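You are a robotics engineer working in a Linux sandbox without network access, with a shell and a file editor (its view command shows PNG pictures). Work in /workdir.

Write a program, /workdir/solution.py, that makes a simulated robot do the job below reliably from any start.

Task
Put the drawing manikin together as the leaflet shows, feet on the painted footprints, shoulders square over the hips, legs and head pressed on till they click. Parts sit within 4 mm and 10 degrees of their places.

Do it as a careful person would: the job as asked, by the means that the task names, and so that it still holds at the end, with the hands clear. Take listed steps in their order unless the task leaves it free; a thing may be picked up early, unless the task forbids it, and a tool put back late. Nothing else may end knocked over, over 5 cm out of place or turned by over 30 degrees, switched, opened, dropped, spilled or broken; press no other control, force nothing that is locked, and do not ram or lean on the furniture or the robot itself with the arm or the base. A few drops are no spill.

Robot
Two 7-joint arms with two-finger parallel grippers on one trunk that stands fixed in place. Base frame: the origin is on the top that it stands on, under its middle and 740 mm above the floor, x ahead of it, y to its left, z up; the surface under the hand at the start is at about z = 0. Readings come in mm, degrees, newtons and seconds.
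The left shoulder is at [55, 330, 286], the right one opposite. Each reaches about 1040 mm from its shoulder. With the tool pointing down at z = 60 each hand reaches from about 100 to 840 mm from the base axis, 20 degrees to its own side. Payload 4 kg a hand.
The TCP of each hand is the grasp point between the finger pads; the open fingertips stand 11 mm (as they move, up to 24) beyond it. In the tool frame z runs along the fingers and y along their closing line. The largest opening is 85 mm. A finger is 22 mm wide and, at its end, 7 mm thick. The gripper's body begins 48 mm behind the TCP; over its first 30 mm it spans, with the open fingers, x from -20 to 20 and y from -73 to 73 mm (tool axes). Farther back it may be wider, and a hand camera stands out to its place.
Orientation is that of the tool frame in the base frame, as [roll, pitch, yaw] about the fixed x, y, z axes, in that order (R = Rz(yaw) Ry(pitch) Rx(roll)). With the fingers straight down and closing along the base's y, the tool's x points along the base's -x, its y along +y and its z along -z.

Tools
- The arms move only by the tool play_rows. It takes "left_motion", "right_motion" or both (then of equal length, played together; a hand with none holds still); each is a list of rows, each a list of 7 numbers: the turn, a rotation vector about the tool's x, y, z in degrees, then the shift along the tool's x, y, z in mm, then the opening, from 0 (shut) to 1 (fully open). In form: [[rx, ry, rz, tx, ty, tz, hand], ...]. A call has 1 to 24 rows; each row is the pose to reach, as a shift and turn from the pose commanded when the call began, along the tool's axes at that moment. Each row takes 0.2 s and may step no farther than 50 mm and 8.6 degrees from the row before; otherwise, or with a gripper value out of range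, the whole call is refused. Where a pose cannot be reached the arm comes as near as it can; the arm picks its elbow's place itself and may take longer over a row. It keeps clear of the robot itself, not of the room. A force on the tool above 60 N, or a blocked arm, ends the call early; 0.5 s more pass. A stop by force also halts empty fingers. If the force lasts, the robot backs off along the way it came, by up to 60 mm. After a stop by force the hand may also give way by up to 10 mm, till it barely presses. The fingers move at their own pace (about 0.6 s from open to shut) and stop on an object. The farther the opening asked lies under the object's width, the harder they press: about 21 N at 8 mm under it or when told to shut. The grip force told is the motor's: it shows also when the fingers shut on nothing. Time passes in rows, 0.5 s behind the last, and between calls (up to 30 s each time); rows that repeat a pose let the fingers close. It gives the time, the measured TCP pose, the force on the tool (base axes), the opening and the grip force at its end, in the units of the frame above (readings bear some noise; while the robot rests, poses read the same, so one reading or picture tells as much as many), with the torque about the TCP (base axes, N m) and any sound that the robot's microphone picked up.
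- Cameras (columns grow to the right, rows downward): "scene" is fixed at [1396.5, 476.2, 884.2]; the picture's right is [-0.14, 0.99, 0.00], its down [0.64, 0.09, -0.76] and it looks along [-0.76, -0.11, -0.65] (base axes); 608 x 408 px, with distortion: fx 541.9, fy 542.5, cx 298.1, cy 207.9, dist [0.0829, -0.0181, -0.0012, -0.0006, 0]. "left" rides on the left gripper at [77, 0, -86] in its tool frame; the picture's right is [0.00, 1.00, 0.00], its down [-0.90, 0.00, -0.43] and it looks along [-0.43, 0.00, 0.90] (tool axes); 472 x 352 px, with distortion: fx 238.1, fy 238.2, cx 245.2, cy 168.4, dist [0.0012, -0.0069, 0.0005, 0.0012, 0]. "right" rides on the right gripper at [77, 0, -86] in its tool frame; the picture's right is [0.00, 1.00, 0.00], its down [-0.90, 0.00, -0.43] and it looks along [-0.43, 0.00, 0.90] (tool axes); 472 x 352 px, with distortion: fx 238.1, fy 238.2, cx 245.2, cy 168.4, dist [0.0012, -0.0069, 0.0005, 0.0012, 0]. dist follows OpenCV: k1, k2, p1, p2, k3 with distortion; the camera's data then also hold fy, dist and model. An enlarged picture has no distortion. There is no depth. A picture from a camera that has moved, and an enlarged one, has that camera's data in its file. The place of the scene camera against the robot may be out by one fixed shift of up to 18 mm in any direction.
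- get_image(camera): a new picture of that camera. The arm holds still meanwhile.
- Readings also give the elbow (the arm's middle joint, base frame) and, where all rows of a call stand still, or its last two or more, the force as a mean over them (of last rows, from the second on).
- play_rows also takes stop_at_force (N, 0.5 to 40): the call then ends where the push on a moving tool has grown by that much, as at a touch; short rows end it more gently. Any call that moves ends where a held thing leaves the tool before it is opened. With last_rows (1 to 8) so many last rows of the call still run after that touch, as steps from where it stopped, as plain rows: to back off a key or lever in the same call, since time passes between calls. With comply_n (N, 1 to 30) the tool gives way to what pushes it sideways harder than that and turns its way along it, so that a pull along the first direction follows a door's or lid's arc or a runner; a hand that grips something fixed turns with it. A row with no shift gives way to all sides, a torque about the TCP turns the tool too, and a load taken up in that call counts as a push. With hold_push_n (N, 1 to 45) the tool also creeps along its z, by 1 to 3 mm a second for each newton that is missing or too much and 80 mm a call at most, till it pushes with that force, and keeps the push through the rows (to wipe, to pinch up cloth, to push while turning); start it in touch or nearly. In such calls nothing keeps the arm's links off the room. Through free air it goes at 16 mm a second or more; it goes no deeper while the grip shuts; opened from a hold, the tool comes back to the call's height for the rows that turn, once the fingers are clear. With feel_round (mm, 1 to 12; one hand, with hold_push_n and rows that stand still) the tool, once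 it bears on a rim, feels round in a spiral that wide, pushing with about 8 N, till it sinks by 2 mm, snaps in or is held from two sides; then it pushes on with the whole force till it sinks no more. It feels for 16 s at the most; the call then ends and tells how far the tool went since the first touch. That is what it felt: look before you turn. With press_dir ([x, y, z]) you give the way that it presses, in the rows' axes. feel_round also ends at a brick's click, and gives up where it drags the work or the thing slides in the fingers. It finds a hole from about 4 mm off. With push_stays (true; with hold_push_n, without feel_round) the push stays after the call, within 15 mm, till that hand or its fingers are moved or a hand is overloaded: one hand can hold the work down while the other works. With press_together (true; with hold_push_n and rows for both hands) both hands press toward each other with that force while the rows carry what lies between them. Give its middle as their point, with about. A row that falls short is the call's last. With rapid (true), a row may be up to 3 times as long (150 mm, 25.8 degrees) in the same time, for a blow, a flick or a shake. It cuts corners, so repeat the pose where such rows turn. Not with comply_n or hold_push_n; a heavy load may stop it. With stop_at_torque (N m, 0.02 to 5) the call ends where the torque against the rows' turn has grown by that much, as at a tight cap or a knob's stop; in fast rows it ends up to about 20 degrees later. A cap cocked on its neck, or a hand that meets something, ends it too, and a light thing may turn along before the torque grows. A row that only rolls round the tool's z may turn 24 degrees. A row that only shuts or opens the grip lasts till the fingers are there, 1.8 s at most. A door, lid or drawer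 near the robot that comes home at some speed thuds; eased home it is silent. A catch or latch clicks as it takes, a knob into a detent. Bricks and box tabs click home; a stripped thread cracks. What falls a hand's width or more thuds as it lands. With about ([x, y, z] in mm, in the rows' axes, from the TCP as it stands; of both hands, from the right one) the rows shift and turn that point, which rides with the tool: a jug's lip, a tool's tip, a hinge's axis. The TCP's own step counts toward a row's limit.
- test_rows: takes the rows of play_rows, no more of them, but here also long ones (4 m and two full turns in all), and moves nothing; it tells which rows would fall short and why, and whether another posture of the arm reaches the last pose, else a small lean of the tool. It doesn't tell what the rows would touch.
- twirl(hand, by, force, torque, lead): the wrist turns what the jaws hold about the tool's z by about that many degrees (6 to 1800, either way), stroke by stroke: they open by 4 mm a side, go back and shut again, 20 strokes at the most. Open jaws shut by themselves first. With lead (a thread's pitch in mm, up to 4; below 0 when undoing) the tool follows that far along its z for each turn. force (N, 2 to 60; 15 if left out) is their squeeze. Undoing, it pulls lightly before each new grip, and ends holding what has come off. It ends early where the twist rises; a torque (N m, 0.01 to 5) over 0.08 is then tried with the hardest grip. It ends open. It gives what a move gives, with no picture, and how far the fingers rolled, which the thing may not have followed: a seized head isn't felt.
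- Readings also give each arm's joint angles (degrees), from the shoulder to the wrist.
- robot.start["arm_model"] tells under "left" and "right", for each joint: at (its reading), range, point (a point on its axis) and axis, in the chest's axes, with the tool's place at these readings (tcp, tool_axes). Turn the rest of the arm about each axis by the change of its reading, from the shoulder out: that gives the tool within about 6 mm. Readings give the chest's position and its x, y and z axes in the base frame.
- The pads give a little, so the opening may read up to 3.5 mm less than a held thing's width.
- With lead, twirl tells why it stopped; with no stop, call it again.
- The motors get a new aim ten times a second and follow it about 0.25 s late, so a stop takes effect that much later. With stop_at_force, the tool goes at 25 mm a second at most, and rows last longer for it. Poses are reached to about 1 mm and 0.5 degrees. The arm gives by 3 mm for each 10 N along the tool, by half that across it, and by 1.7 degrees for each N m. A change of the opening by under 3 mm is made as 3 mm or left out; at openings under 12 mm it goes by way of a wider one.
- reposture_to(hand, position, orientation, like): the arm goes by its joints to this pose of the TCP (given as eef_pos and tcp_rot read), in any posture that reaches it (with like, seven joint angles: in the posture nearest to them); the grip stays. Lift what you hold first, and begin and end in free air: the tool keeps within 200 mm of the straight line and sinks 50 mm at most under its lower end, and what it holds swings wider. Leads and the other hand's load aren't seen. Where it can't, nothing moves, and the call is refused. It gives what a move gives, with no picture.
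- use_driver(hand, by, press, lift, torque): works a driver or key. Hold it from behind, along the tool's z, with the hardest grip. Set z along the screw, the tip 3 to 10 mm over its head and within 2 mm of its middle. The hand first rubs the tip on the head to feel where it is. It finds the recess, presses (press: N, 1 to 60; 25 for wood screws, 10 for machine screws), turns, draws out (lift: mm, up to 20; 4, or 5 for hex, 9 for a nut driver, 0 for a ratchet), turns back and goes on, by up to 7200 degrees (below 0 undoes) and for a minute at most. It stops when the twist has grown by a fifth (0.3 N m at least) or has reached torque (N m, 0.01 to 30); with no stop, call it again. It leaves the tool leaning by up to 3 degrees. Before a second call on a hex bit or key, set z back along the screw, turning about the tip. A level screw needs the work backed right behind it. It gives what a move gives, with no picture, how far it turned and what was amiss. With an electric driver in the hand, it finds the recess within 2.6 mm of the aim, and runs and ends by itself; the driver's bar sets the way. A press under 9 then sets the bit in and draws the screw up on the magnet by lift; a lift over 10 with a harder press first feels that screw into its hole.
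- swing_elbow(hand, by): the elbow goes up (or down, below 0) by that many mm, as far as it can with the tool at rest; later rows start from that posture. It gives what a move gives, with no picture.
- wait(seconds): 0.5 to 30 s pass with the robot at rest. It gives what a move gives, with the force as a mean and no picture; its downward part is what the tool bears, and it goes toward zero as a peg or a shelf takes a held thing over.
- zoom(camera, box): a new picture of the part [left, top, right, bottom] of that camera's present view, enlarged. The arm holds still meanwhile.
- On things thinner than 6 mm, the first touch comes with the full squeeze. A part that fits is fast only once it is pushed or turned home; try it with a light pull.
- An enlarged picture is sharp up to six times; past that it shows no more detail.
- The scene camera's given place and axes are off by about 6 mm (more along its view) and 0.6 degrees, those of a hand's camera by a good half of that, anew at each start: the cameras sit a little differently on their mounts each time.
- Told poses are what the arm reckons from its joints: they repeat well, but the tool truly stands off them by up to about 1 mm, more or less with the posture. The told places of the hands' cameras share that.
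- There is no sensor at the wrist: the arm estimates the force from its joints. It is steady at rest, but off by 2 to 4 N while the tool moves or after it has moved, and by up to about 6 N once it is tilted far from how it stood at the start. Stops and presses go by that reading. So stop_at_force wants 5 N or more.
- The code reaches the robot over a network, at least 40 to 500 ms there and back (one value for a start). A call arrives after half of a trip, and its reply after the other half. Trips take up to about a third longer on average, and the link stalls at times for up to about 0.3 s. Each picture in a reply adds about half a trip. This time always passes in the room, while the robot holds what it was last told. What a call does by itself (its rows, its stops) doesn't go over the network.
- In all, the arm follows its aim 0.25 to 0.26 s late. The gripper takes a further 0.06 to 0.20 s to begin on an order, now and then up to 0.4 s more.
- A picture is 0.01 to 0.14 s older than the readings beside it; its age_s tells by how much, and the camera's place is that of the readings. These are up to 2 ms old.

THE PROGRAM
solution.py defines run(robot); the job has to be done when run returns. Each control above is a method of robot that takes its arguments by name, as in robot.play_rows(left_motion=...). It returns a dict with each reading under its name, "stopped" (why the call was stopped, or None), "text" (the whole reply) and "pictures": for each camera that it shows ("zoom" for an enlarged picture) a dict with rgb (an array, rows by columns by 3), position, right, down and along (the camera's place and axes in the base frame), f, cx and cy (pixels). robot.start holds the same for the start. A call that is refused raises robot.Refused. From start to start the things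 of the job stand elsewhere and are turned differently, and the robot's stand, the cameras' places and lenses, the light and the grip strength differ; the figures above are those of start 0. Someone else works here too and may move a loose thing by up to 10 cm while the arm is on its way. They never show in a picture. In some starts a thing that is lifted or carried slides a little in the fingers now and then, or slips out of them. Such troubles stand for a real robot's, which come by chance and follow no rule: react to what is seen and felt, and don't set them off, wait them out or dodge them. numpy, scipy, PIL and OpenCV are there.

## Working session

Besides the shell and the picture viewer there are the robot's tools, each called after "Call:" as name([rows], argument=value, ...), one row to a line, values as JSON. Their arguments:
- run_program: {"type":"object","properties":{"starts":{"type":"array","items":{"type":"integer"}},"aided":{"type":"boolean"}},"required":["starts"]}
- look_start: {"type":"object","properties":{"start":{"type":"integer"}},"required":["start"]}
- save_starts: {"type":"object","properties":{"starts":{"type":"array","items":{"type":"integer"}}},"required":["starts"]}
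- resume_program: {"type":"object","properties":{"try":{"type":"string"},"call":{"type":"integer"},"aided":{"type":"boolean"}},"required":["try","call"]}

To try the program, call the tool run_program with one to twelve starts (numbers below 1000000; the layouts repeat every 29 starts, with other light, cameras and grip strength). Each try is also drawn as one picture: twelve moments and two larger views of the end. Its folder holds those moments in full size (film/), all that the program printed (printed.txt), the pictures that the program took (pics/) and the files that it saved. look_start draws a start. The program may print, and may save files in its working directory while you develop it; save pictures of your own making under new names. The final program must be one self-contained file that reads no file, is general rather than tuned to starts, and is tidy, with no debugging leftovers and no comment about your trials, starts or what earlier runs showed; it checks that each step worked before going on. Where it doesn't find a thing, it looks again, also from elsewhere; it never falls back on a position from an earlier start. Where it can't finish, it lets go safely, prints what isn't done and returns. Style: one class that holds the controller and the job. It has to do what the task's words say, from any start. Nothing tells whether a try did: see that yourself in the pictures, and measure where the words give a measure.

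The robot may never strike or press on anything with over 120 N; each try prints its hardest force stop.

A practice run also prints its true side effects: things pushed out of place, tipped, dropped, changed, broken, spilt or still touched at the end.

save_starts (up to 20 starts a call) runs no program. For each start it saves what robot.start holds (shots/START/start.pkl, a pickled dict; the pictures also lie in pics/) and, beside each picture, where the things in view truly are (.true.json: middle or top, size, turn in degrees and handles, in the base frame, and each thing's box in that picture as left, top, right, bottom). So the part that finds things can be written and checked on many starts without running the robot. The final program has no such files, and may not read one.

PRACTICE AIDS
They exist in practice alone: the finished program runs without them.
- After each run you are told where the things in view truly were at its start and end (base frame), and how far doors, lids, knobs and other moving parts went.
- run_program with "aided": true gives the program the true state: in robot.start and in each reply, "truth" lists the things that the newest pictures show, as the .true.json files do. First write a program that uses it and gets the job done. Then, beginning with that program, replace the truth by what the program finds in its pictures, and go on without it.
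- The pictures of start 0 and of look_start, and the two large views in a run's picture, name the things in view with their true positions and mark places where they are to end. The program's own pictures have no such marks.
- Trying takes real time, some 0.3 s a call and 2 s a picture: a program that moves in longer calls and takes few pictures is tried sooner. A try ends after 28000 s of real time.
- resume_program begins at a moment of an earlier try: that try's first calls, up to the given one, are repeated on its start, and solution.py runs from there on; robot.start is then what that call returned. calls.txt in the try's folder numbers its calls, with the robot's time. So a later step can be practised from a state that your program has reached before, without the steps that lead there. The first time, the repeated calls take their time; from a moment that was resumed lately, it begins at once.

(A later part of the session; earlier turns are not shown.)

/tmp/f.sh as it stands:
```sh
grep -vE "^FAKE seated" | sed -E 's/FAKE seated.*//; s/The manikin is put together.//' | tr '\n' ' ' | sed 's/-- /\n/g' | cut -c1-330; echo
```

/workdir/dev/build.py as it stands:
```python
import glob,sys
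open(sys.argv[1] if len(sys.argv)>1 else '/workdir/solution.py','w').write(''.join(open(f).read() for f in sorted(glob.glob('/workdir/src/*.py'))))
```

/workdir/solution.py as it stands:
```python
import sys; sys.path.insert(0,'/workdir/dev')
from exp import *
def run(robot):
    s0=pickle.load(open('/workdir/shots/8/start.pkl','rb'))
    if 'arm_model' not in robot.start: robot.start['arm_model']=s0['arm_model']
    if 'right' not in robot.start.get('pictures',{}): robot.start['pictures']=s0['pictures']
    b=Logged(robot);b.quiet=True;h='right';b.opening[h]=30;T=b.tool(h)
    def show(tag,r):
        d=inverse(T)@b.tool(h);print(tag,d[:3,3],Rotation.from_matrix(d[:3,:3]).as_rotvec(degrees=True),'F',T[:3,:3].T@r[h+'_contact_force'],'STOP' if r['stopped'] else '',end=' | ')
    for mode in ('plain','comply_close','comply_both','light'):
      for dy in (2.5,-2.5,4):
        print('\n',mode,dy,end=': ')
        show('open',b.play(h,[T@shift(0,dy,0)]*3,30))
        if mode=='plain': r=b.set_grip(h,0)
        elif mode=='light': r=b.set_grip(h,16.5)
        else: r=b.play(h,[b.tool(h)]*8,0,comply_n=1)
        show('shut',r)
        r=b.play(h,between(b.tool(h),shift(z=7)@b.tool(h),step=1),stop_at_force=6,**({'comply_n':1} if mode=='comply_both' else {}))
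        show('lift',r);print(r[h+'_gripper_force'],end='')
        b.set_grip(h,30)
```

```bash
cd /workdir; cat src/60_main.py
```

```text
    # ------------------------------------------------------------ checking the figure

    def inspect(self, thing):
        """Measures how a part sits on the figure. Tells how far it is above its seat, or None if it isn't seen."""
        points = np.vstack([self.seat_points(thing.kind, thing.seat), joined([thing]).points])
        view = self.look(self.hand, points, 10)
        try:
            self.measure_seat([view], thing.kind, thing.seat)
        except RuntimeError:
            return None
        seat = self.seat_pose(thing.kind, thing.seat)
        off, most = None, 0.35
        for rise in np.linspace(0, PARTS[thing.kind].entry, 2 + (PARTS[thing.kind].entry > 15)):
            thing.place = seat @ shift(z=rise)
            moved, share = self.measure([view], [thing], thing.place, (0.4, 0.4, 4, 2, 2, 5), grow=0.3)
            if share > most + 0.05:
                off, most = inverse(seat) @ moved @ thing.place, share
            if most > 0.6:
                break
        thing.place = seat
        if off is None:
            return None
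        if PARTS[thing.kind].spins <= 2:
            thing.place = seat @ turn("z", heading(off))
        return off[2, 3]

    def inspect_all_round(self, thing):
        """As inspect, but from other sides too if need be."""
        rise, seat = self.inspect(thing), self.seat_pose(thing.kind, thing.seat)
        for x, y in CIRCLE[::11] * 50:
            if rise is None and self.face(self.hand, apply(seat, (x, y, 0)), 240):
                rise = self.inspect(thing)
        return rise

    def twist(self, thing):
        """By how much a part of the figure is turned against the one that carries it."""
        return wrap(heading(inverse(self.seat_pose(thing.kind, thing.seat)) @ thing.place), 180)

    def press_home(self, thing):
        """Presses on the top of a part with the shut fingers."""
        hand = self.hand
        top = apply(thing.place, (0, 0, SHAPES[thing.kind].points[:, 2].max())) + fingertip(0) * UP
        blocks, spheres = self.obstacles(hand, but=thing), hand_spheres(0)
        goals = [pose(top + 22 * UP) @ turn("z", yaw) @ turn("x", 180) @ shift(y=3) for yaw in range(0, 360, 30)]
        if not self.visit_nearest(hand, goals, lambda goal: self.path_test(hand, [goal, goal @ shift(z=25)], blocks, spheres), 0):
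            raise RuntimeError(f"the hand can't get at the top of the {thing.kind}")
        above, clicks = self.tool(hand), self.clicks
        self.line(hand, above @ shift(z=25), step=3, stop_at_force=7)
        self.press(32, [self.tool(hand)] * 8)
        self.line(hand, above @ shift(z=-15), step=15)
        thing.clicked, thing.pressed = self.clicks > clicks, True

    def adjust(self, thing, rise):
        """Grips a part of the figure, and turns and pushes it to where it belongs."""
        hand, seat = self.hand, self.seat_pose(thing.kind, thing.seat)
        thing.place = shift(z=max(rise, 0)) @ thing.place
        grip = self.choose_grip(thing, [SimpleNamespace(place=seat, entry=rise, aside=(0, 0), drawback=0)])
        if grip is None:
            raise RuntimeError(f"the hand has no room to set the {thing.kind} right")
        self.close_on(thing, grip, [])
        moved = pose(thing.place[:3, 3]) @ turn("z", -self.twist(thing)) @ pose(-thing.place[:3, 3])
        self.play(hand, between(self.tool(hand), moved @ self.tool(hand), step_angle=3))
        self.move_figure(thing, moved)
        self.work_down(thing.place[:3, 3], self.tool(hand)[2, 3] - rise + 2)
        thing.place = seat
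        self.let_go()

    def check(self, thing):
        """Makes sure that the part put on last sits right, and the chest with it."""
        for _ in range(4):
            rise = self.inspect_all_round(thing)
            if rise is None:
                self.search([thing.kind])
                if self.has_found([thing.kind]) or (PARTS[thing.kind].clicks and not thing.clicked):
                    self.figure, self.unchecked = self.figure[:-1], None
                    raise RuntimeError(f"the {thing.kind} has not stayed on its seat")
                print(f"The {thing.kind} doesn't show clearly on its seat, but it went on and lies nowhere else.")
                rise = 0.0
            askew = [t for t in self.figure[1:] if (t is thing or t.kind == "chest") and abs(self.twist(t)) > 5.5]
            if askew:
                self.adjust(askew[0], 0)
            elif PARTS[thing.kind].clicks and not thing.clicked and (rise > 3 or not thing.pressed):
                self.press_home(thing)
            elif rise > 3 and not thing.clicked:
                self.adjust(thing, rise)
            else:
                self.unchecked = None
                return
        raise RuntimeError(f"the {thing.kind} doesn't sit right")

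    def has_dropped_on(self, kind):
        """Whether a part that was lost sits on its seat; if so, it counts as put on."""
        for seat in self.free_seats(kind):
            thing = SimpleNamespace(kind=kind, seat=seat, place=self.seat_pose(kind, seat), clicked=False, pressed=False)
            self.figure.append(thing)
            if self.inspect(thing) is not None:
                self.unchecked = thing
                return True
            self.figure.pop()
        return False

    # ------------------------------------------------------------ the job

    def loose_parts(self, kind):
        """The loose parts of a kind; doubtful ones only where there are no others."""
        things = [t for t in self.loose if t.kind == kind]
        return [t for t in things if t.merit > SURE] or things

    def has_found(self, kinds):
        """Whether all loose parts of some kinds have been seen beyond doubt."""
        found = [t.kind for t in self.loose if t.kind in kinds and t.merit > SURE]
        return all(found.count(kind) >= self.sought().count(kind) for kind in kinds)

    def search(self, kinds):
        """Looks from one place after another till all parts of some kinds are found."""
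        end = np.sign(apply(inverse(self.board), self.arms[self.hand].shoulder)[0])
        spots = [spot * (1, 1, 0) for spot in self.last_seen] + list(apply(self.board, STATIONS * (end, 1, 1)))
        self.last_seen = []
        for spot in spots:
            if not self.has_found(kinds) and self.face(self.hand, spot, 400):
                self.scan(self.hand)

    def survey(self):
        """Finds the board and the parts, and moves the farther arm out of the way."""
        self.find_workplace()
        self.scan(self.far)
        self.work_with(self.near)
        self.set_grip(self.hand, 20)
        if not any(self.face(self.hand, spot, 400) for spot in apply(self.board, STATIONS)):
            raise RuntimeError("the arm finds no way to the board")
        self.calibrate(self.hand)
        self.locate_board(self.hand)
        self.scan(self.hand)
        self.search(PARTS)

    def fetch(self, kind):
        """Finds and takes the next part of a kind, unless it turns out to be on its seat.

        Where the near hand keeps failing, the far one has a turn if it is near enough."""
        if not self.has_found([kind]):
            self.work_with(self.near)
            seat = self.seat_pose(kind, self.free_seats(kind)[0])
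            if self.face(self.hand, seat[:3, 3], 240) and self.has_dropped_on(kind):
                return
            self.search([kind])
        things = self.loose_parts(kind)
        if not things:
            raise RuntimeError(f"no {kind} is to be found")
        self.reaches += 1
        distance = min(np.linalg.norm(thing.place[:3, 3] - self.arms[self.far].shoulder) for thing in things)
        in_reach = distance < 850 and not any(map(is_hanging, things))
        self.work_with(self.far if self.reaches % 6 in (4, 5) and in_reach else self.near)
        self.take(things)
        self.reaches = 0

    def place_held(self):
        """Seats the held part, or sets it down if that can't be done. An arm from the rack is set down only at the last."""
        thing = self.held
        thing.attempts += 1
        hung = is_hanging(changed(thing, place=thing.rest))
        to_seat = thing.attempts <= (9 if hung else 3) and self.hand == self.near
        goal = self.choose_goal(self.seat_goals(thing.kind)) if to_seat else None
        if goal is not None:
            self.seat(goal)
        elif to_seat and hung:
            raise RuntimeError("there is no way to the arm's seat")
        else:
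            self.set_down()

    def step(self):
        """Does what comes next."""
        if self.surprises >= 2:
            self.find_board_again()
        if self.unchecked is not None:
            self.check(self.unchecked)
        elif self.held is None:
            self.fetch(self.missing()[0])
        else:
            self.place_held()

    def assemble(self):
        """Takes step after step, and tries again what fails, for as long as the figure keeps growing."""
        most, idle = 0, 0
        while self.missing() or self.unchecked is not None:
            idle += 1
            if len(self.figure) > most:
                most, idle, self.failed_aims = len(self.figure), 0, []
            if self.wedged:
                raise RuntimeError("the arm is caught on something")
            if idle > 20:
                raise RuntimeError("too many attempts have failed")
            try:
                self.step()
            except RuntimeError as trouble:
                print(f"Trying again: {trouble}.")
                self.failed_aims.append(self.aim)

    def withdraw(self):
        """Lets go of what is still held and takes the hand away from the figure."""
        hand = self.hand
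        if self.held is not None:
            try:
                self.set_down()
            except RuntimeError:
                self.line(hand, shift(z=-self.tool(hand)[2, 3]) @ self.tool(hand), step=5, stop_at_force=6)
                self.let_go()
        self.visit_nearest(hand, [self.figure[0].place @ shift(x, y, 330) @ turn("z", yaw) @ turn("x", 180)
                                  for x, y in CIRCLE[::4] * 170 for yaw in range(0, 360, 45)])

    def build(self):
        try:
            self.survey()
            self.assemble()
            print("The manikin is put together.")
        except RuntimeError as trouble:
            undone = [f"the {t.kind} set right" for t in [self.unchecked] if t] + [f"{kind} put on" for kind in self.missing()]
            print(f"Giving up: {trouble}. Not done: {', '.join(undone)}.")
        if self.overviews and not self.wedged:
            self.withdraw()


def run(robot):
    ManikinBuilder(robot).build()
```

```bash
cd /workdir; python3 dev/build.py; python3 -c "import ast;ast.parse(open('solution.py').read())"; rm -rf src_ctx10; cp -r src src_ctx10; cd dev; export OMP_NUM_THREADS=1; (nohup python3 blind.py "[0,1,2,3,4,5,6,7,8,9,10,11,12,13,14,15,16,17,18,19,20,21,22,23,24,25,26,27,28]" > /tmp/blind_all.txt 2>&1 &) ; sleep 2; cat blind.py | head -120
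```

```text
"""planner regression: the job on the fake robot, without vision"""
from fake import *
class Blind(Logged):
    quiet=True
    def look(s,*a,**k): return None
    def calibrate(s,h): pass
    def find_workplace(s):
        F=s.robot;s.place_board(F.board);s.overviews=[0];s.near,s.far=HANDS if F.board[1,3]>0 else HANDS[::-1];s.hand=s.far
        s.loose=[changed(t,merit=2) for t in F.things if t.kind not in('board','plinth')]
        assert s.face(s.far,apply(s.board,(np.sign(apply(inverse(s.board),s.arms[s.far].shoulder)[0])*170,0,10)),400)
    def scan(s,hand,target=None):
        if target is None and s.figure[1:]+s.failed_aims: s.loose=[changed(t,merit=2) for t in s.robot.things if t.kind not in('board','plinth') and not(t.kind in PARTS and s.robot.seat_of(t))]
    def search(s,kinds):
        if getattr(s,'tour',0):
            end=np.sign(apply(inverse(s.board),s.arms[s.near].shoulder)[0]);print('TOUR',[int(s.face(s.near,p,400)) for p in apply(s.board,STATIONS*(end,1,1))]);s.tour=0
        s.scan(s.near)
    def measure(s,*a,**k): return np.eye(4),1.
    def locate_board(s,h,*a): return True
    def set_roll(s,*a): pass
    def step(s):
        if len(s.failed_aims)>=int(os.environ.get("NF",7)): raise KeyError
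        super().step()
    def has_dropped_on(s,k): return False
    def choose_grip(s,thing,goals):
        g=ManikinBuilder.choose_grip(s,thing,goals)
        if g is None or (g.cost>90 and not s.__dict__.get('dup')==(thing.kind,len(s.figure))): s.dup=(thing.kind,len(s.figure));print('grip',thing.kind,g and (round(g.cost),round(float(tilt(thing.place@g.tool)))),end='; ')
        return g
    def plan_travel(s,*a):
        t0=time.time();w=super().plan_travel(*a);dt=time.time()-t0
        if w is None or dt>8: print('plan',sys._getframe(2).f_code.co_name,s.missing()[:1],w and len(w[1]),round(dt),end='; ')
        return w
if __name__=='__main__':
    opt=dict(a.split('=') for a in sys.argv[2:])
    for k in eval(sys.argv[1]):
        print('--',k,end=' ');F=Fake(k,opt.get('slip','').split(','),[a for a in opt.get('lying','').split(',') if a],int(opt.get('seed',0)))
        b=Blind(F);b.tour=int(opt.get('tour',0));t0=time.time()
        try: b.build()
        except KeyError: pickle.dump((F,{a:c for a,c in vars(b).items()}),open(f'/tmp/stuck{k}.pkl','wb'));print('STUCK',b.missing()[0],end=' ')
        print('END',F.r['clock'],'cpu',round(time.time()-t0),'rep',F.repost,'seated',sum(bool(F.seat_of(t)) for t in F.things if t.kind in PARTS),flush=True)

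def stuck(k):
    F,d=pickle.load(open(f'/tmp/stuck{k}.pkl','rb'));b=Blind(F);vars(b).update(d);b.robot=F;b.failed_aims=[];b.hand=b.hand or b.near
    for t in b.figure[1:]: t.seat=min(PARTS[t.kind].seats,key=lambda s:np.abs(s-t.seat).sum())
    return b,F
```

Call:
run_program(starts=[174,177])

```text
start 174: the program ran to its end; ended at 2333 s after 1370 calls; force stops 0; side effects: none; picture: runs/030_start174/film.png
truly, at the start (base frame, mm): manikin hips middle [221.0, 255.0, 41.0], turned -79.0 degrees; waist ball middle [529.0, 277.0, 20.0], turned -59.0 degrees; manikin chest middle [315.0, 286.0, 47.0], turned 38.0 degrees; manikin arm middle [549.0, 539.0, 81.0], turned -135.0 degrees; manikin arm middle [592.0, 583.0, 81.0], turned 45.0 degrees; manikin neck middle [485.0, 489.0, 16.0], turned 166.0 degrees; manikin leg middle [278.0, 351.0, 80.0], turned -88.0 degrees; manikin leg middle [274.0, 184.0, 80.0], turned 55.0 degrees; manikin head middle [774.0, 497.0, 28.0], turned 158.0 degrees; weighted plinth middle [429.0, 349.0, 26.0], turned 45.0 degrees; leaflet middle [272.0, 595.0, 133.0], turned 41.0 degrees; manikin work board middle [450.0, 327.0, 68.0], turned 45.0 degrees
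truly, at the end (base frame, mm): manikin hips middle [429.0, 349.0, 189.0], turned -135.0 degrees; waist ball middle [429.0, 349.0, 198.0], turned -35.0 degrees; manikin chest middle [429.0, 348.0, 245.0], turned 45.0 degrees; manikin arm middle [407.0, 327.0, 204.0], turned -135.0 degrees; manikin arm middle [592.0, 583.0, 81.0], turned 45.0 degrees; manikin neck middle [485.0, 489.0, 16.0], turned 166.0 degrees; manikin leg middle [426.0, 332.0, 100.0], turned 45.0 degrees; manikin leg middle [446.0, 352.0, 100.0], turned 44.0 degrees; manikin head middle [774.0, 497.0, 28.0], turned 158.0 degrees; weighted plinth middle [429.0, 349.0, 26.0], turned 45.0 degrees; manikin work board middle [450.0, 327.0, 68.0], turned 45.0 degrees; leaflet middle [272.0, 595.0, 133.0], turned 41.0 degrees
Trying again: the arm is not where it was.
Trying again: no arm is to be found.
Trying again: no arm is to be found.
Trying again: no arm is to be found.
Trying again: no arm is to be found.
Trying again: no arm is to be found.
Trying again: no arm is to be found.
Trying again: no arm is to be found.
Trying again: the arm is not where it was.
Trying again: no arm is to be found.
Trying again: no arm is to be found.
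Trying again: no arm is to be found.
Trying again: no arm is to be found.
Trying again: no arm is to be found.
Trying again: no arm is to be found.
Trying again: no arm is to be found.
Trying again: no arm is to be found.
Trying again: no arm is to be found.
Trying again: no arm is to be found.
Trying again: no arm is to be found.
Trying again: no arm is to be found.
Giving up: too many attempts have failed. Not done: arm put on, neck put on, head put on.

start 177: the program ran to its end; ended at 527 s after 283 calls; force stops 0; side effects: none; picture: runs/030_start177/film.png
truly, at the start (base frame, mm): manikin hips middle [301.0, 103.0, 41.0], turned 89.0 degrees; waist ball middle [150.0, 25.0, 10.0], turned 99.0 degrees; manikin chest middle [442.0, 499.0, 47.0], turned 5.0 degrees; manikin arm middle [549.0, 539.0, 81.0], turned -135.0 degrees; manikin arm middle [592.0, 582.0, 81.0], turned 45.0 degrees; manikin neck middle [632.0, 643.0, 16.0], turned -125.0 degrees; manikin leg middle [437.0, 108.0, 80.0], turned -9.0 degrees; manikin leg middle [222.0, 292.0, 80.0], turned -67.0 degrees; manikin head middle [795.0, 502.0, 28.0], turned 128.0 degrees; leaflet middle [264.0, 591.0, 133.0], turned 54.0 degrees; weighted plinth middle [429.0, 349.0, 26.0], turned 45.0 degrees; manikin work board middle [450.0, 327.0, 68.0], turned 45.0 degrees
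truly, at the end (base frame, mm): manikin hips middle [430.0, 349.0, 189.0], turned 45.0 degrees; waist ball middle [430.0, 349.0, 198.0], turned 81.0 degrees; manikin chest middle [430.0, 349.0, 244.0], turned 47.0 degrees; manikin arm middle [409.0, 326.0, 204.0], turned -133.0 degrees; manikin arm middle [451.0, 372.0, 204.0], turned 47.0 degrees; manikin neck middle [430.0, 349.0, 264.0], turned 102.0 degrees; manikin leg middle [446.0, 352.0, 100.0], turned 45.0 degrees; manikin leg middle [426.0, 332.0, 100.0], turned 44.0 degrees; manikin head middle [430.0, 349.0, 288.0], turned 126.0 degrees; weighted plinth middle [429.0, 349.0, 26.0], turned 45.0 degrees; manikin work board middle [450.0, 327.0, 68.0], turned 45.0 degrees
Trying again: the arm finds no way there.
The manikin is put together.
```

```bash
cd /workdir; cat /tmp/blind_all.txt | bash /tmp/f.sh; ls runs/030_start174/ runs/030_start174/pics | head -30; ls runs/030_start174/pics | wc -l; sed -n 1,5p runs/030_start174/calls.txt; cat dev/exp.py | head -80
```

```text
0  grip hips (127, 30);  grip arm (117, 3);   END 331.4 cpu 62 rep 24 seated 9 
1  grip arm (93, 12);  grip arm (100, 18);  grip neck (430, 15); plan stand_off ['neck'] 5 9;  plan stand_off ['head'] 3 9;   END 421.2 cpu 119 rep 53 seated 9 
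2 grip leg (280, 60); plan stand_off ['leg'] 5 11;  grip arm (100, 12);  grip neck (265, 0);   END 406.5 cpu 70 rep 46 seated 9 
3  grip ball (138, 0);  grip arm (103, 12);  grip neck (122, 0);   END 384.5 cpu 74 rep 33 seated 9 
4  grip leg (129, 0); plan stand_off ['leg'] None 8; Trying again: the arm finds no way there. grip ball (98, 0);  grip neck None; grip neck None; Trying again: the hand has no room to take the neck. grip neck None; grip neck None; Trying again: the hand has no room to take the neck. grip neck None; grip neck None; Trying again:
5  grip arm (104, 3);   END 304.7 cpu 56 rep 15 seated 9 
6  grip neck (96, 15);   END 287.5 cpu 43 rep 9 seated 9 
7 grip leg (119, 0);  grip arm (99, 12);   END 332.1 cpu 49 rep 21 seated 9 
8  grip hips (113, 0);  grip ball (136, 14);  grip arm (105, 3);  grip neck (232, 30);   END 343.7 cpu 69 rep 27 seated 9 
9  grip head (111, 30);   END 302.2 cpu 57 rep 13 seated 9 
10 grip leg (222, 45);  grip leg None; grip leg None; FAKE set down leg [-57.6 -72.7  18.4] [-1.  0.  0.] grip chest (241, 40);  grip arm (96, 3);  grip neck (98, 15);   END 402.8 cpu 82 rep 35 seated 9 
11 grip leg None;  grip leg None; plan stand_off ['leg'] None 10; Trying again: the arm finds no way there. grip leg None; grip leg None; FAKE set down leg [-121.1   26.    18.9] [-0. -1.  0.] grip ball (194, 15); plan stand_off ['ball'] None 12; Trying again: the arm finds no way there. plan stand_off ['ball'] None 12; Trying a
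12 grip leg None;  grip leg None; grip leg None; FAKE set down leg [-121.7  -35.1   18.9] [-0. -1.  0.] grip leg None; grip leg None; FAKE set down leg [-181.6    0.4   10. ] [0. 0. 1.] grip hips (154, 23);  grip arm (103, 3);  grip head (200, 60); plan stand_off ['head'] 7 15; plan stand_off ['head'] None 12; Trying again: the 
13 grip leg None;  grip leg None; grip leg None; FAKE set down leg [ 81.3 -65.5  18.4] [-1.  0.  0.] plan stand_off ['leg'] 2 9;  grip hips (197, 15);  grip arm (104, 3);   END 444.7 cpu 102 rep 47 seated 9 
14 grip leg (144, 15);  grip arm (103, 3);   END 338.3 cpu 62 rep 22 seated 9 
15  grip arm (102, 12);   END 305.7 cpu 64 rep 14 seated 9 /tmp/built_10342.py:1001: UserWarning: Gimbal lock detected. Setting third angle to zero since it is not possible to uniquely determine all angles.   reply = getattr(self.robot, name)(**arguments) 
16 grip leg None;  grip leg None; grip leg None; FAKE set down leg [-161.6  -39.6   10. ] [0. 0. 1.]  END 314.9 cpu 67 rep 9 seated 9 
17 grip leg (98, 0);  grip hips (131, 30);  grip arm (101, 12);   END 294.8 cpu 54 rep 10 seated 9 
18 grip leg (127, 0);  grip arm (103, 3);   END 368.9 cpu 73 rep 34 seated 9 
19  grip hips (97, 15);  grip head (154, 30);   END 314.3 cpu 59 rep 18 seated 9 
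20 ADDED neck grip arm (106, 3);   END 300.2 cpu 53 rep 15 seated 9 
21  grip arm (100, 12);  grip neck (95, 0);  grip head (102, 0); plan stand_off ['head'] 6 11;   END 328.0 cpu 74 rep 19 seated 9 
22 grip leg (111, 15);  grip arm (102, 12);   END 279.9 cpu 70 rep 8 seated 9 
23 grip leg (170, 44);  grip arm (101, 12);  grip neck (121, 15);   END 316.8 cpu 72 rep 15 seated 9 
24 grip leg None;  grip leg None; grip leg None; FAKE set down leg [-181.1   58.8   10. ] [-0.  0.  1.] grip hips (134, 30);  grip neck (230, 30); plan stand_off ['neck'] 3 8; plan stand_off ['neck'] 3 8;   END 363.4 cpu 114 rep 22 seated 9 
25 grip leg (239, 44);  grip arm (103, 3);  grip head (217, 60); plan stand_off ['head'] 5 9;   END 417.4 cpu 81 rep 46 seated 9 
26  grip leg (105, 0); plan stand_off ['leg'] None 10; Trying again: the arm finds no way there. grip arm (103, 3);  grip neck (92, 0);   END 328.3 cpu 87 rep 23 seated 9 
27 grip leg (100, 0);  grip arm (107, 3);   END 354.5 cpu 65 rep 27 seated 9 
28 grip leg (119, 30);  grip hips (92, 15);  grip arm (103, 12);   END 314.3 cpu 83 rep 17 seated 9 

runs/030_start174/:
calls.txt
film
film.png
pics
printed.txt
solution.py

runs/030_start174/pics:
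000_left.json
000_left.png
000_right.json
000_right.png
000_scene.json
000_scene.png
001_zoom.json
001_zoom.png
002_zoom.json
002_zoom.png
003_zoom.json
003_zoom.png
006_zoom.json
006_zoom.png
007_zoom.json
007_zoom.png
008_zoom.json
008_zoom.png
009_zoom.json
009_zoom.png
010_zoom.json
1646
1 0.1 s zoom
2 0.4 s zoom
3 0.7 s zoom
4 11.1 s play_rows
5 11.3 s zoom
"""truth-aided development subclass with logging"""
import pickle,time,glob,sys,traceback
for f in sorted(glob.glob('/workdir/src/*.py')): 
    pass
SRC=''.join(open(f).read() for f in sorted(glob.glob('/workdir/src/*.py')))
open('/tmp/built_%d.py'%__import__('os').getpid(),'w').write(SRC)
exec(compile(SRC,'/tmp/built_%d.py'%__import__('os').getpid(),'exec'))
np.set_printoptions(precision=1,suppress=True,linewidth=170)
def down(p,yaw,tilt=0): return pose(p)@turn('z',yaw)@turn('y',tilt)@turn('x',180)
def kind_of(t): return t['name'].split()[-1]
def true_pose(t):
    k=kind_of(t);P=pose([*t['centre'][:2],t['foot_top_z'][0]])@turn('z',t['yaw'])
    if k=='leg': P=P@shift(0,9.9,0)
    if k=='arm': P=pose([*t['centre'][:2],135.3])@turn('z',t['yaw'])@shift(-11.4,0,0)@turn('y',3)
    if k=='leaflet': P=P@shift(0,-96.5,0)
    return P
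class Logged(ManikinBuilder):
    quiet=False
    def __init__(s,robot):
        super().__init__(robot);s.log=[];s.t0=time.time()
    def call(s,name,**k):
        r=super().call(name,**k)
        if name=='zoom': s.pic=dict(r['pictures']['zoom']);s.pic['truth']=r.get('truth');return r
        h=k.get('hand') or ('left' if 'left_motion' in k else 'right')
        if 'clock' in r and not s.quiet:
            opt={a:b for a,b in k.items() if not a.endswith('motion') and a not in('hand','position','orientation','like','press_dir')}
            print(f"{r['clock']:6.1f}",name[:4],h[0],len(k.get(h+'_motion',[])),opt or '',s.tool(h)[:3,3],'q',np.round(s.joints(h)).astype(int),'F',np.array(r[h+'_contact_force']),'w',s.width(h),r.get(h+'_gripper_force'),[l for l in r['text'].split('\n') if not l.startswith(('left_','right_','chest','clock')) and 'joints allow' not in l] or '')
        return r
    def look(s,hand,*a,**k):
        v=super().look(hand,*a,**k);p=s.pic
        p.update(tag=sys._getframe(1).f_code.co_name,hand=hand,tool={h:s.tool(h) for h in HANDS},joints={h:s.joints(h) for h in HANDS},width={h:s.width(h) for h in HANDS},mount=s.mount[hand],grey=s.grey.get(hand),board=s.board,
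                 things=[(t.kind,t.place.copy(),w) for w,l in(('loose',s.loose),('figure',s.figure),('held',[s.held] if s.held else [])) for t in l],clock=s.readings['clock'])
        s.log.append(p);return v
    def measure(s,views,things,pivot,doubt,*a,**k):
        m,share=super().measure(views,things,pivot,doubt,*a,**k);d=inverse(pivot)@m@pivot
        if not s.quiet and sys._getframe(1).f_code.co_name!='refine': print('       fit',sys._getframe(1).f_code.co_name,len(s.log)-1,[t.kind for t in things],d[:3,3],Rotation.from_matrix(d[:3,:3]).as_rotvec(degrees=True),round(share,2))
        return m,share
    def identify(s,hand,view,spot,known=None):
        t0=time.time();t,wood=super().identify(hand,view,spot,known);presumed=[known] if known else [];s.log[-1].update(spot=spot,presumed=[(p.kind,p.place.copy()) for p in presumed],missing=s.sought(),found=t and (t.kind,t.place.copy(),t.merit))
        print('       identify',len(s.log)-1,apply(inverse(s.board),spot).round(),[p.kind for p in presumed],'->',t and (t.kind,apply(inverse(s.board)@t.place,SHAPES[t.kind].centre),t.place[2,:3].round(2).tolist(),round(float(t.merit),2)),round(time.time()-t0,1));return t,wood
    def choose_grip(s,thing,goals):
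        t0=time.time();g=super().choose_grip(thing,goals)
        print('===== grip',thing.kind,len(goals),g and ('cost',round(g.cost),'width',g.width,'at',g.tool[:3,3],'z',g.tool[:3,2],'y',g.tool[:3,1],'tilt',round(float(tilt(thing.place@g.tool)))),round(time.time()-t0,1));return g
    def report(s):
        print('BOARD',s.board[:2,3],round(heading(s.board),1),'mounts',[((s.mount[h]-CAMERA_MOUNT)[:3,3],round(float(s.mount_share[h]),2)) for h in HANDS])
        for t in s.loose:
            P=SHAPES[t.kind].points;print('LOOSE',t.kind,apply(t.place,(P.min(0)+P.max(0))/2),'yaw',round(heading(t.place)),'tilt',round(float(np.degrees(np.arccos(np.clip(t.place[2,2],-1,1))))))
    def save(s): pickle.dump(s.log,open('log.pkl','wb'))
class X(Logged):
    def from_truth(s):
        T=s.robot.start['truth'];b=[t for t in T if kind_of(t)=='board'][0];s.board=pose([*b['centre'][:2],0])@turn('z',b['yaw'])
        s.loose=[SimpleNamespace(kind=kind_of(t),place=true_pose(t)) for t in T if kind_of(t) not in('board','plinth')]
        s.loose.append(SimpleNamespace(kind='rack',place=s.board@shift(250,80,10)))
        s.figure=[SimpleNamespace(kind='plinth',place=s.board@shift(0,30,10))]
        s.near,s.far=HANDS if s.board[1,3]>0 else HANDS[::-1]
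```

View /workdir/runs/030_start174/film.png

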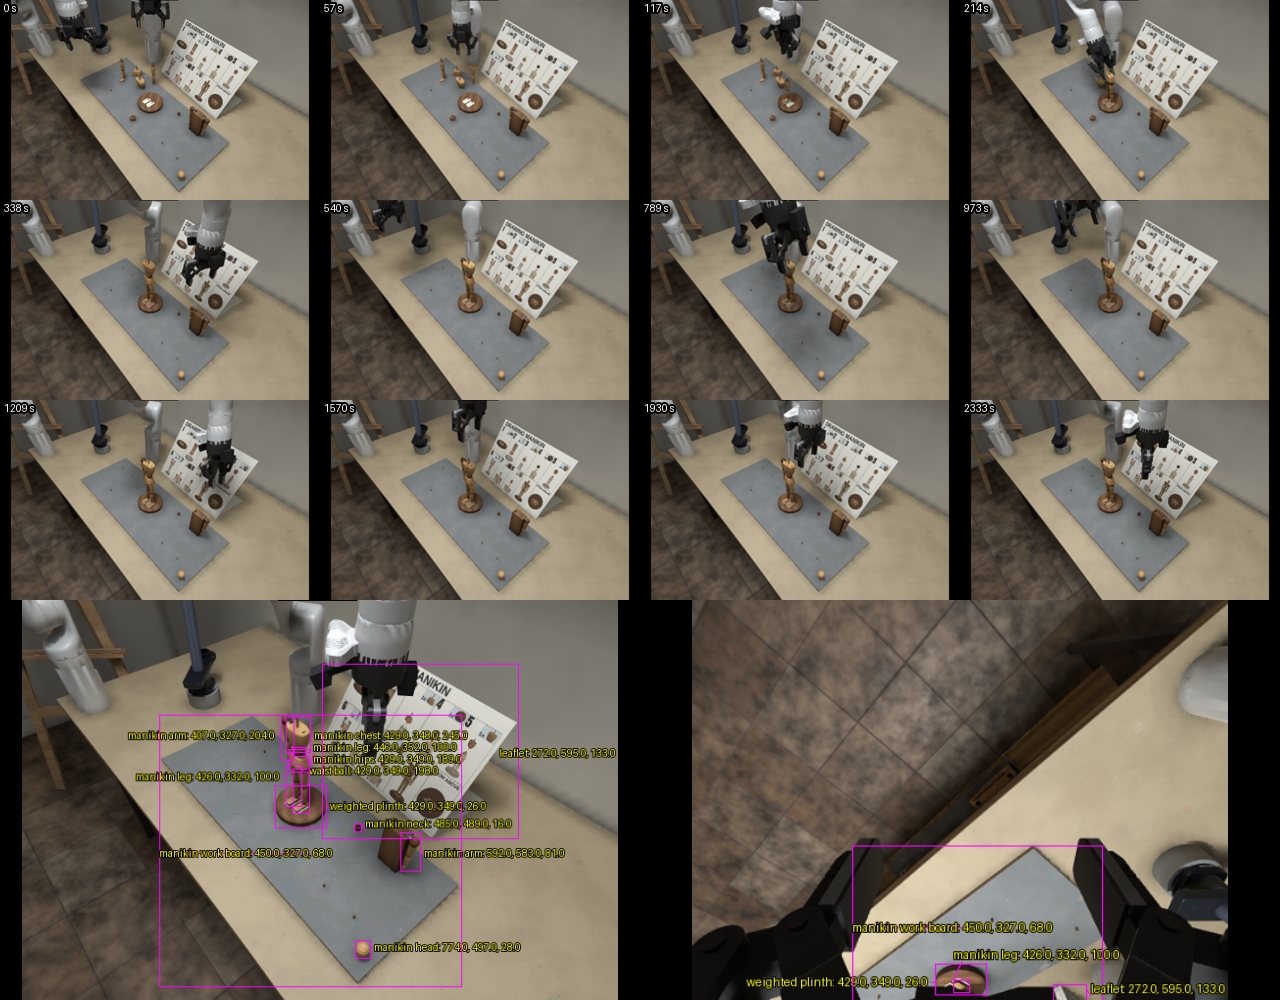

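```bash
cd /workdir; cat src/40_look.py
```

```text
    # ------------------------------------------------------------ looking

    def look(self, hand, points=None, margin=0.0):
        """A view from a hand's camera, enlarged to some points with so many mm round them."""
        whole = self.robot.start["pictures"][hand]
        size = np.array(whole["rgb"].shape[1::-1], float)
        low, high = np.zeros(2), size
        if points is not None:
            local = apply(inverse(self.tool(hand) @ self.mount[hand]), np.reshape(points, (-1, 3)))
            scale = whole["f"] / np.maximum(local[:, 2:], 30)
            pixels = local[:, :2] * scale + (whole["cx"], whole["cy"])
            low = np.clip((pixels - margin * scale).min(0), 0, size - 30)
            high = np.clip((pixels + margin * scale).max(0), low + 30, size)
        picture = self.call("zoom", camera=hand, box=[*low.tolist(), *high.tolist()])["pictures"]["zoom"]
        view = read_view(picture, self.tool(hand) @ self.mount[hand])
        view.hiders = [(shape(self.width(h)), self.tool(h), 1.5) for h in HANDS for shape in (finger_pads, finger_links)]
        view.load = [] if self.held is None else [(SHAPES[self.held.kind], self.held.place, 1.5)]
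        return view

    def preview(self, hand, tool):
        """A view that tells what a hand's camera would see from a tool pose, past the fingers and what they hold."""
        view = read_view(self.robot.start["pictures"][hand], tool @ self.mount[hand])
        if self.held is not None:
            view.hiders = [(shape(self.width(hand)), tool, 1.5) for shape in (finger_pads, finger_links)]
            view.hiders.append((SHAPES[self.held.kind], tool @ self.held.hold, 1.5))
        return view

    def look_at(self, hand, things, margin):
        return self.look(hand, joined(things).points, margin)

    def amid(self, views, things, grow=1.5):
        """The views, with all else that is known to be there, grown by so much, hiding these things."""
        others = [(SHAPES[t.kind], t.place, 6.0 if t.kind == "leaflet" else grow) for t in self.loose + self.figure
                  if t.kind != "stud" and not any(t is s for s in things)]
        carried = any(t is self.held for t in things)
        return [changed(view, hiders=view.hiders + others + ([] if carried else view.load)) for view in views]

    def measure(self, views, things, pivot, doubt, reach=4.0, enough=0.8, grow=1.5):
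        """The motion that brings things from where they are thought to be to where the views show them.

        Also tells the share of their outline that agrees with the views then."""
        return best_fit(self.amid(views, things, grow), joined(things), pivot, doubt, reach, enough)

    def calibrate(self, hand):
        """Finds where the hand's camera sits, from the finger pads that it sees."""
        width, tool = self.width(hand), self.tool(hand)
        views = [self.look(hand, apply(tool, (0, side * (width / 2 + 5), fingertip(width) - 15)), 30) for side in (-1, 1)]
        views = [changed(view, camera=CAMERA_MOUNT, hiders=[(finger_links(width), np.eye(4), 1.0)]) for view in views]
        pads = finger_pads(width)
        for start in [shift(x, y) for x in (-4, 0, 4) for y in (-4, 0, 4)]:
            place = fit(views, pads, CAMERA_MOUNT, (4, 4, 4, 0.01, 0.01, 0.01), 5, start)
            share = np.mean([agreement([view], pads, place) for view in views])
            if share > self.mount_share[hand]:
                self.mount[hand], self.mount_share[hand] = inverse(place) @ CAMERA_MOUNT, share

    def face(self, hand, target, distance):
        """Brings a hand's camera to where it sees a point from above. Tells whether it got there."""
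        aim = apply(CAMERA_MOUNT, (0, -0.1 * distance, distance))
        goals = [pose(target) @ turn("z", yaw) @ turn("y", 180 + lean) @ pose(-aim)
                 for yaw in range(0, 360, 30) for lean in (0, -18, 18)]
        return self.visit_nearest(hand, goals, opening=None if self.held else MAX_OPENING)

    # ------------------------------------------------------------ finding the parts

    def ground(self, points):
        """The height of table, board or plinth under some points."""
        on_board = (np.abs(apply(inverse(self.board), points)[..., :2]) < (380, 150)).all(-1)
        on_plinth = np.linalg.norm((points - self.figure[0].place[:3, 3])[..., :2], axis=-1) < 60
        return np.where(on_plinth, 30.0, 10.0 * on_board)

    def wood_in(self, hand, view):
        """The maps of the wood in a view that no known thing accounts for."""
        fixtures = [(SHAPES[t.kind], t.place, 3.0) for t in self.figure + self.loose if t.kind in ("plinth", "rack")]
        view = self.amid([changed(view, hiders=view.hiders + fixtures)], [])[0]
        return wood_maps(view, self.board, self.grey[hand])

    def refine(self, view, small, maps, guess, enough=0.0):
        """A part fitted to a view from a guess, with the merit of that fit; most parts are to be found upright."""
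        body, place = SHAPES[guess.kind], guess.place
        standing = abs(place[2, 2]) > 0.999
        if standing:
            place = shift(z=self.ground(place[:3, 3]) - apply(place, body.points)[:, 2].min()) @ place
        thing, pivot = SimpleNamespace(kind=guess.kind, place=place), pose(apply(place, body.centre))
        doubt = (2.3, 2.3, 0.8, *[0.2 if standing else 5] * 2, 5)
        moved, thing.share = self.measure([view], [thing], pivot, doubt, enough=enough)
        thing.place = moved @ place
        _, covered, size = slide(small, maps, body, thing.place, 0)
        seen = ((silhouette(small, body, thing.place) % 3 > 0) & maps.any(2)).sum()
        thing.upright = thing.kind == "stud" or is_upright(thing.kind, thing.place)
        thing.merit = min(covered / max(maps.sum(2).clip(0).sum(), 1), 1) + thing.share + 0.1 * thing.upright
        thing.sound = thing.share > 0.75 or (thing.share > 0.4 and covered > 0.5 * seen and seen > 0.3 * size)
        return thing

    def likely_poses(self, kind, spot):
        """The ways in which a part may rest at a spot, each with its centre over the origin."""
        poses, body = list(rest_poses(kind)), SHAPES[kind]
        local = apply(inverse(self.board), spot)[:2]
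        beyond = np.abs(local) - (380, 150)
        if abs(beyond.max()) < 30 and kind not in LIMBS:
            outward = self.board[:3, :2] @ (np.sign(local) * (beyond == beyond.max()))
            for angle in (18, 34):
                lean = pose(axes=Rotation.from_rotvec(angle * np.cross(UP, outward), degrees=True).as_matrix())
                leaning = [lean @ rest for rest in rest_poses(kind) if is_upright(kind, rest)]
                poses += [shift(*-apply(p, body.centre)[:2], -apply(p, body.points)[:, 2].min()) @ p for p in leaning]
        return poses

    def guesses(self, small, maps, patch):
        """The kinds and poses of the missing parts whose outlines cover a patch of wood best."""
        found, reach = [], int(np.sqrt(patch.mask.sum())) + 8
        for kind in [kind for kind in PARTS if kind in self.sought()]:
            for rest in self.likely_poses(kind, patch.middle):
                height = apply(rest, SHAPES[kind].centre)[2]
                floor = self.ground(on_level(small, patch.pixel, height + 10))
                place = pose(on_level(small, patch.pixel, height + floor) - height * UP) @ rest
                place, covered, _ = slide(small, maps, SHAPES[kind], place, reach)
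                found.append((covered * (1.1 if is_upright(kind, place) else 1), kind, place))
        found.sort(key=lambda entry: -entry[0])
        best = []
        for covered, kind, place in found[:150]:
            if len(best) < 9 and covered > 0.6 * found[0][0] and all(
                    kind != other or difference(kind, place, pose_) > (17 if kind != "leg" else 32) for other, pose_ in best):
                best.append((kind, place))
        for kind, place in best:
            body = SHAPES[kind]
            for step in (5, 2):
                pivot = pose(apply(place, body.centre))
                turns = [pivot @ turn("z", yaw) @ inverse(pivot) @ place for yaw in (0, -step, step)]
                place = max((slide(small, maps, body, each, 6) for each in turns), key=lambda slid: slid[1])[0]
            yield SimpleNamespace(kind=kind, place=self.let_down(small, body, place))
            if np.ptp(self.ground(apply(place, body.points))) > 0 and kind in LIMBS:
                yield SimpleNamespace(kind=kind, place=settled(body, place, self.ground))

    def let_down(self, view, body, place):
        """A body's pose, moved along the line of sight till it touches the ground."""
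        for _ in range(3):
            points, centre = apply(place, body.points), apply(place, body.centre)
            height = centre[2] - 0.9 * (points[:, 2] - self.ground(points)).min()
            place = pose(on_level(view, project(view, centre)[0], height) - centre) @ place
        return place

    def identify(self, hand, view, spot, presumed=None):
        """What a view shows at a spot, where some known part may be presumed.

        Tells the part, or None, and whether there is any wood at all."""
        small = shrunk(view, min(1.2 * project(view, spot)[1] / view.f, 1.0))
        maps, pixel = self.wood_in(hand, small), project(small, spot)[0]
        patch = min(wood_patches(small, maps), default=None,
                    key=lambda patch: cdist([pixel[::-1]], np.argwhere(patch.mask)).min())
        guesses = [presumed] if presumed else []
        if patch is not None:
            maps = np.where(cv2.dilate(patch.mask.astype(np.uint8), disc(3))[..., None], maps, np.minimum(maps, 0))
            if patch.area < 90:
                guesses.append(SimpleNamespace(kind="stud", place=pose(on_level(small, patch.pixel, 15) - 5 * UP)))
        found = [self.refine(view, small, maps, guess, 0.7) for guess in guesses]
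        if patch is not None and patch.area > 60 and not any(t.upright and t.merit > 1.62 for t in found):
            found += [self.refine(view, small, maps, guess) for guess in self.guesses(small, maps, patch)]
            found.sort(key=lambda thing: -thing.merit)
            found += [self.refine(view, small, maps, thing, 0.75) for thing in found[:2]]
        return max((thing for thing in found if thing.sound), key=lambda thing: thing.merit, default=None), patch is not None

    def missing(self):
        """The kinds of the parts that the figure still lacks, in their order."""
        left = list(ORDER)
        for thing in self.figure[1:]:
            left.remove(thing.kind)
        return left

    def sought(self):
        """The kinds of the parts that may be lying about."""
        return self.missing() + ([self.unchecked.kind] if self.unchecked else [])

    def forget(self, thing):
        self.loose = [t for t in self.loose if t is not thing]

    def recheck(self, hand, thing, strict):
        """Looks whether a known part is still where it was. Unless strict, a poor view doesn't overrule a good one."""
        self.forget(thing)
        points = apply(thing.place, SHAPES[thing.kind].points)
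        found, wood = self.identify(hand, self.look(hand, points, 22), points.mean(0), thing)
        if wood and not strict and (found is None or found.merit < min(thing.merit, SURE)):
            found = thing
        elif found is not None and found.kind == thing.kind:
            place = min((found.place @ same for same in symmetries(thing.kind)), key=lambda p: turning(p, thing.place))
            thing.place, thing.merit, found = place, found.merit, thing
        self.loose += [found] if found else []

    def check_rack(self, hand, whole):
        """Looks for arms in those slots of the rack in which none is known."""
        for slot in RACK_SLOTS:
            arm = SimpleNamespace(kind="arm", place=self.board @ slot)
            vacant = all(apart(t.place, arm.place)[0] > 15 for t in self.loose)
            if vacant and in_sight(whole, joined([arm]).points).all():
                moved, share = self.measure([self.look_at(hand, [arm], 15)], [arm], arm.place, (2.3, 2.3, 1, 2, 2, 3))
                if share > 0.4:
                    self.loose.append(changed(arm, place=moved @ arm.place, merit=2))

    def take_grey(self, hand, whole):
        """Notes the tint that the grey board has in a hand's camera."""
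        bare = board_top(whole, self.board) & uncovered(self.amid([whole], [])[0]) & (whole.image.max(2) < 245)
        if bare.sum() > 6000:
            self.grey[hand] = np.median(tints(whole.image[bare]), 0)

    def scan(self, hand, target=None):
        """Brings what is known of the parts in a hand's sight up to date, or of those round one part only."""
        whole = self.look(hand)
        if target is None and len(self.overviews) < 7:
            self.overviews.append(whole)
            self.find_leaflet()
        self.take_grey(hand, whole)
        if target is None and not self.has_found(["arm"]):
            self.check_rack(hand, whole)

        def wanted(point):
            return target is None or np.linalg.norm((point - target.place[:3, 3])[:2]) < 150

        for thing in [t for t in self.loose if t.kind in PARTS and not is_hanging(t) and wanted(t.place[:3, 3])]:
            if thing is target or in_sight(self.amid([whole], [thing])[0], joined([thing]).points).mean() > 0.9:
                self.recheck(hand, thing, thing is target)
        tried = []
        for _ in range(20):
            patches = [patch for patch in wood_patches(whole, self.wood_in(hand, whole))
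                       if wanted(patch.middle) and patch.area > (0 if target else 60)
                       and not any((mask & patch.mask).sum() > 0.7 * (mask | patch.mask).sum() for mask in tried)]
            if not patches:
                break
            tried.append(patches[0].mask)
            found, _ = self.identify(hand, self.look(hand, patches[0].corners, 25), patches[0].middle)
            self.loose += [found] if found else []

    # ------------------------------------------------------------ the workplace

    def fixtures(self):
        """The things that go with the board."""
        return self.figure + [t for t in self.loose if t.kind == "rack" or is_hanging(t)]

    def place_board(self, board):
        for thing in self.fixtures():
            thing.place = board @ inverse(self.board) @ thing.place
        self.board = self.workplace = board

    def locate_board(self, hand, spans=(50, 50, 7)):
        """Sets the board's place right from a hand's camera. Tells whether the board shows there."""
        whole = self.look(hand)
        board, share = best_stand([changed(whole, hiders=whole.hiders + whole.load)], board_pairs(8), self.board, spans, (5, 5, 1))
        if share < 0.2:
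            return False
        self.place_board(board)
        views = [whole] + [self.look_at(hand, [t], 20) for t in self.fixtures()
                           if t.kind not in PARTS and in_sight(whole, joined([t]).points).mean() > 0.5]
        things = [SimpleNamespace(kind="board", place=board)] + self.fixtures()
        moved, _ = self.measure(views, things, board, (3, 3, 0.5, 0.05, 0.05, 1), 8, 0.0)
        self.place_board(level(moved @ board))
        return True

    def find_board_again(self):
        """Looks whether the board has been shifted with all that stands on it; the room stays where it is."""
        workplace, self.surprises = self.workplace, 0
        if self.face(self.hand, apply(self.board, STATIONS[0]), 400) and self.locate_board(self.hand, (110, 110, 14)):
            self.workplace = workplace
            self.scan(self.hand)

    def look_at_scene(self):
        height, width = self.robot.start["pictures"]["scene"]["rgb"].shape[:2]
        picture = self.call("zoom", camera="scene", box=[0, 0, width, height])["pictures"]["zoom"]
        axes = np.column_stack([picture[name] for name in ("right", "down", "along")])
        return read_view(picture, squared(pose(picture["position"], axes)))

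    def find_workplace(self):
        """Finds the board, roughly from where the cameras are and then closely with the hand that is farther off."""
        scene, views = self.look_at_scene(), [self.look(hand) for hand in HANDS]
        rough, _ = best_stand([shrunk(view, 0.5) for view in [scene] + views], board_pairs(20), shift(440),
                              (440, 800, 180), (20, 20, 4))
        rough, _ = best_stand([scene], board_pairs(8), rough, (40, 40, 6), (5, 5, 1))
        self.place_board(rough)
        self.near, self.far = sorted(HANDS, key=lambda hand: np.linalg.norm(self.arms[hand].shoulder - rough[:3, 3]))
        self.hand, end = self.far, np.sign(apply(inverse(rough), self.arms[self.far].shoulder)[0])
        for x in (170, 260, 80):
            if self.face(self.far, apply(rough, (end * x, 0, 10)), 400):
                self.calibrate(self.far)
                if self.locate_board(self.far):
                    scene.camera = self.board @ inverse(rough) @ scene.camera
                    self.overviews = [scene] + views
                    return
        raise RuntimeError("the work board is not to be seen")

    def find_leaflet(self):
        """Finds the leaflet behind the board in all the wide views taken so far."""
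        place, _ = best_stand(self.overviews, leaflet_pairs(10), self.board @ shift(y=230), (300, 70, 21), (10, 10, 3))
        place, _ = best_stand(self.overviews, leaflet_pairs(5), place, (12, 12, 3), (3, 3, 1))
        self.loose = [t for t in self.loose if t.kind != "leaflet"] + [SimpleNamespace(kind="leaflet", place=place)]
```

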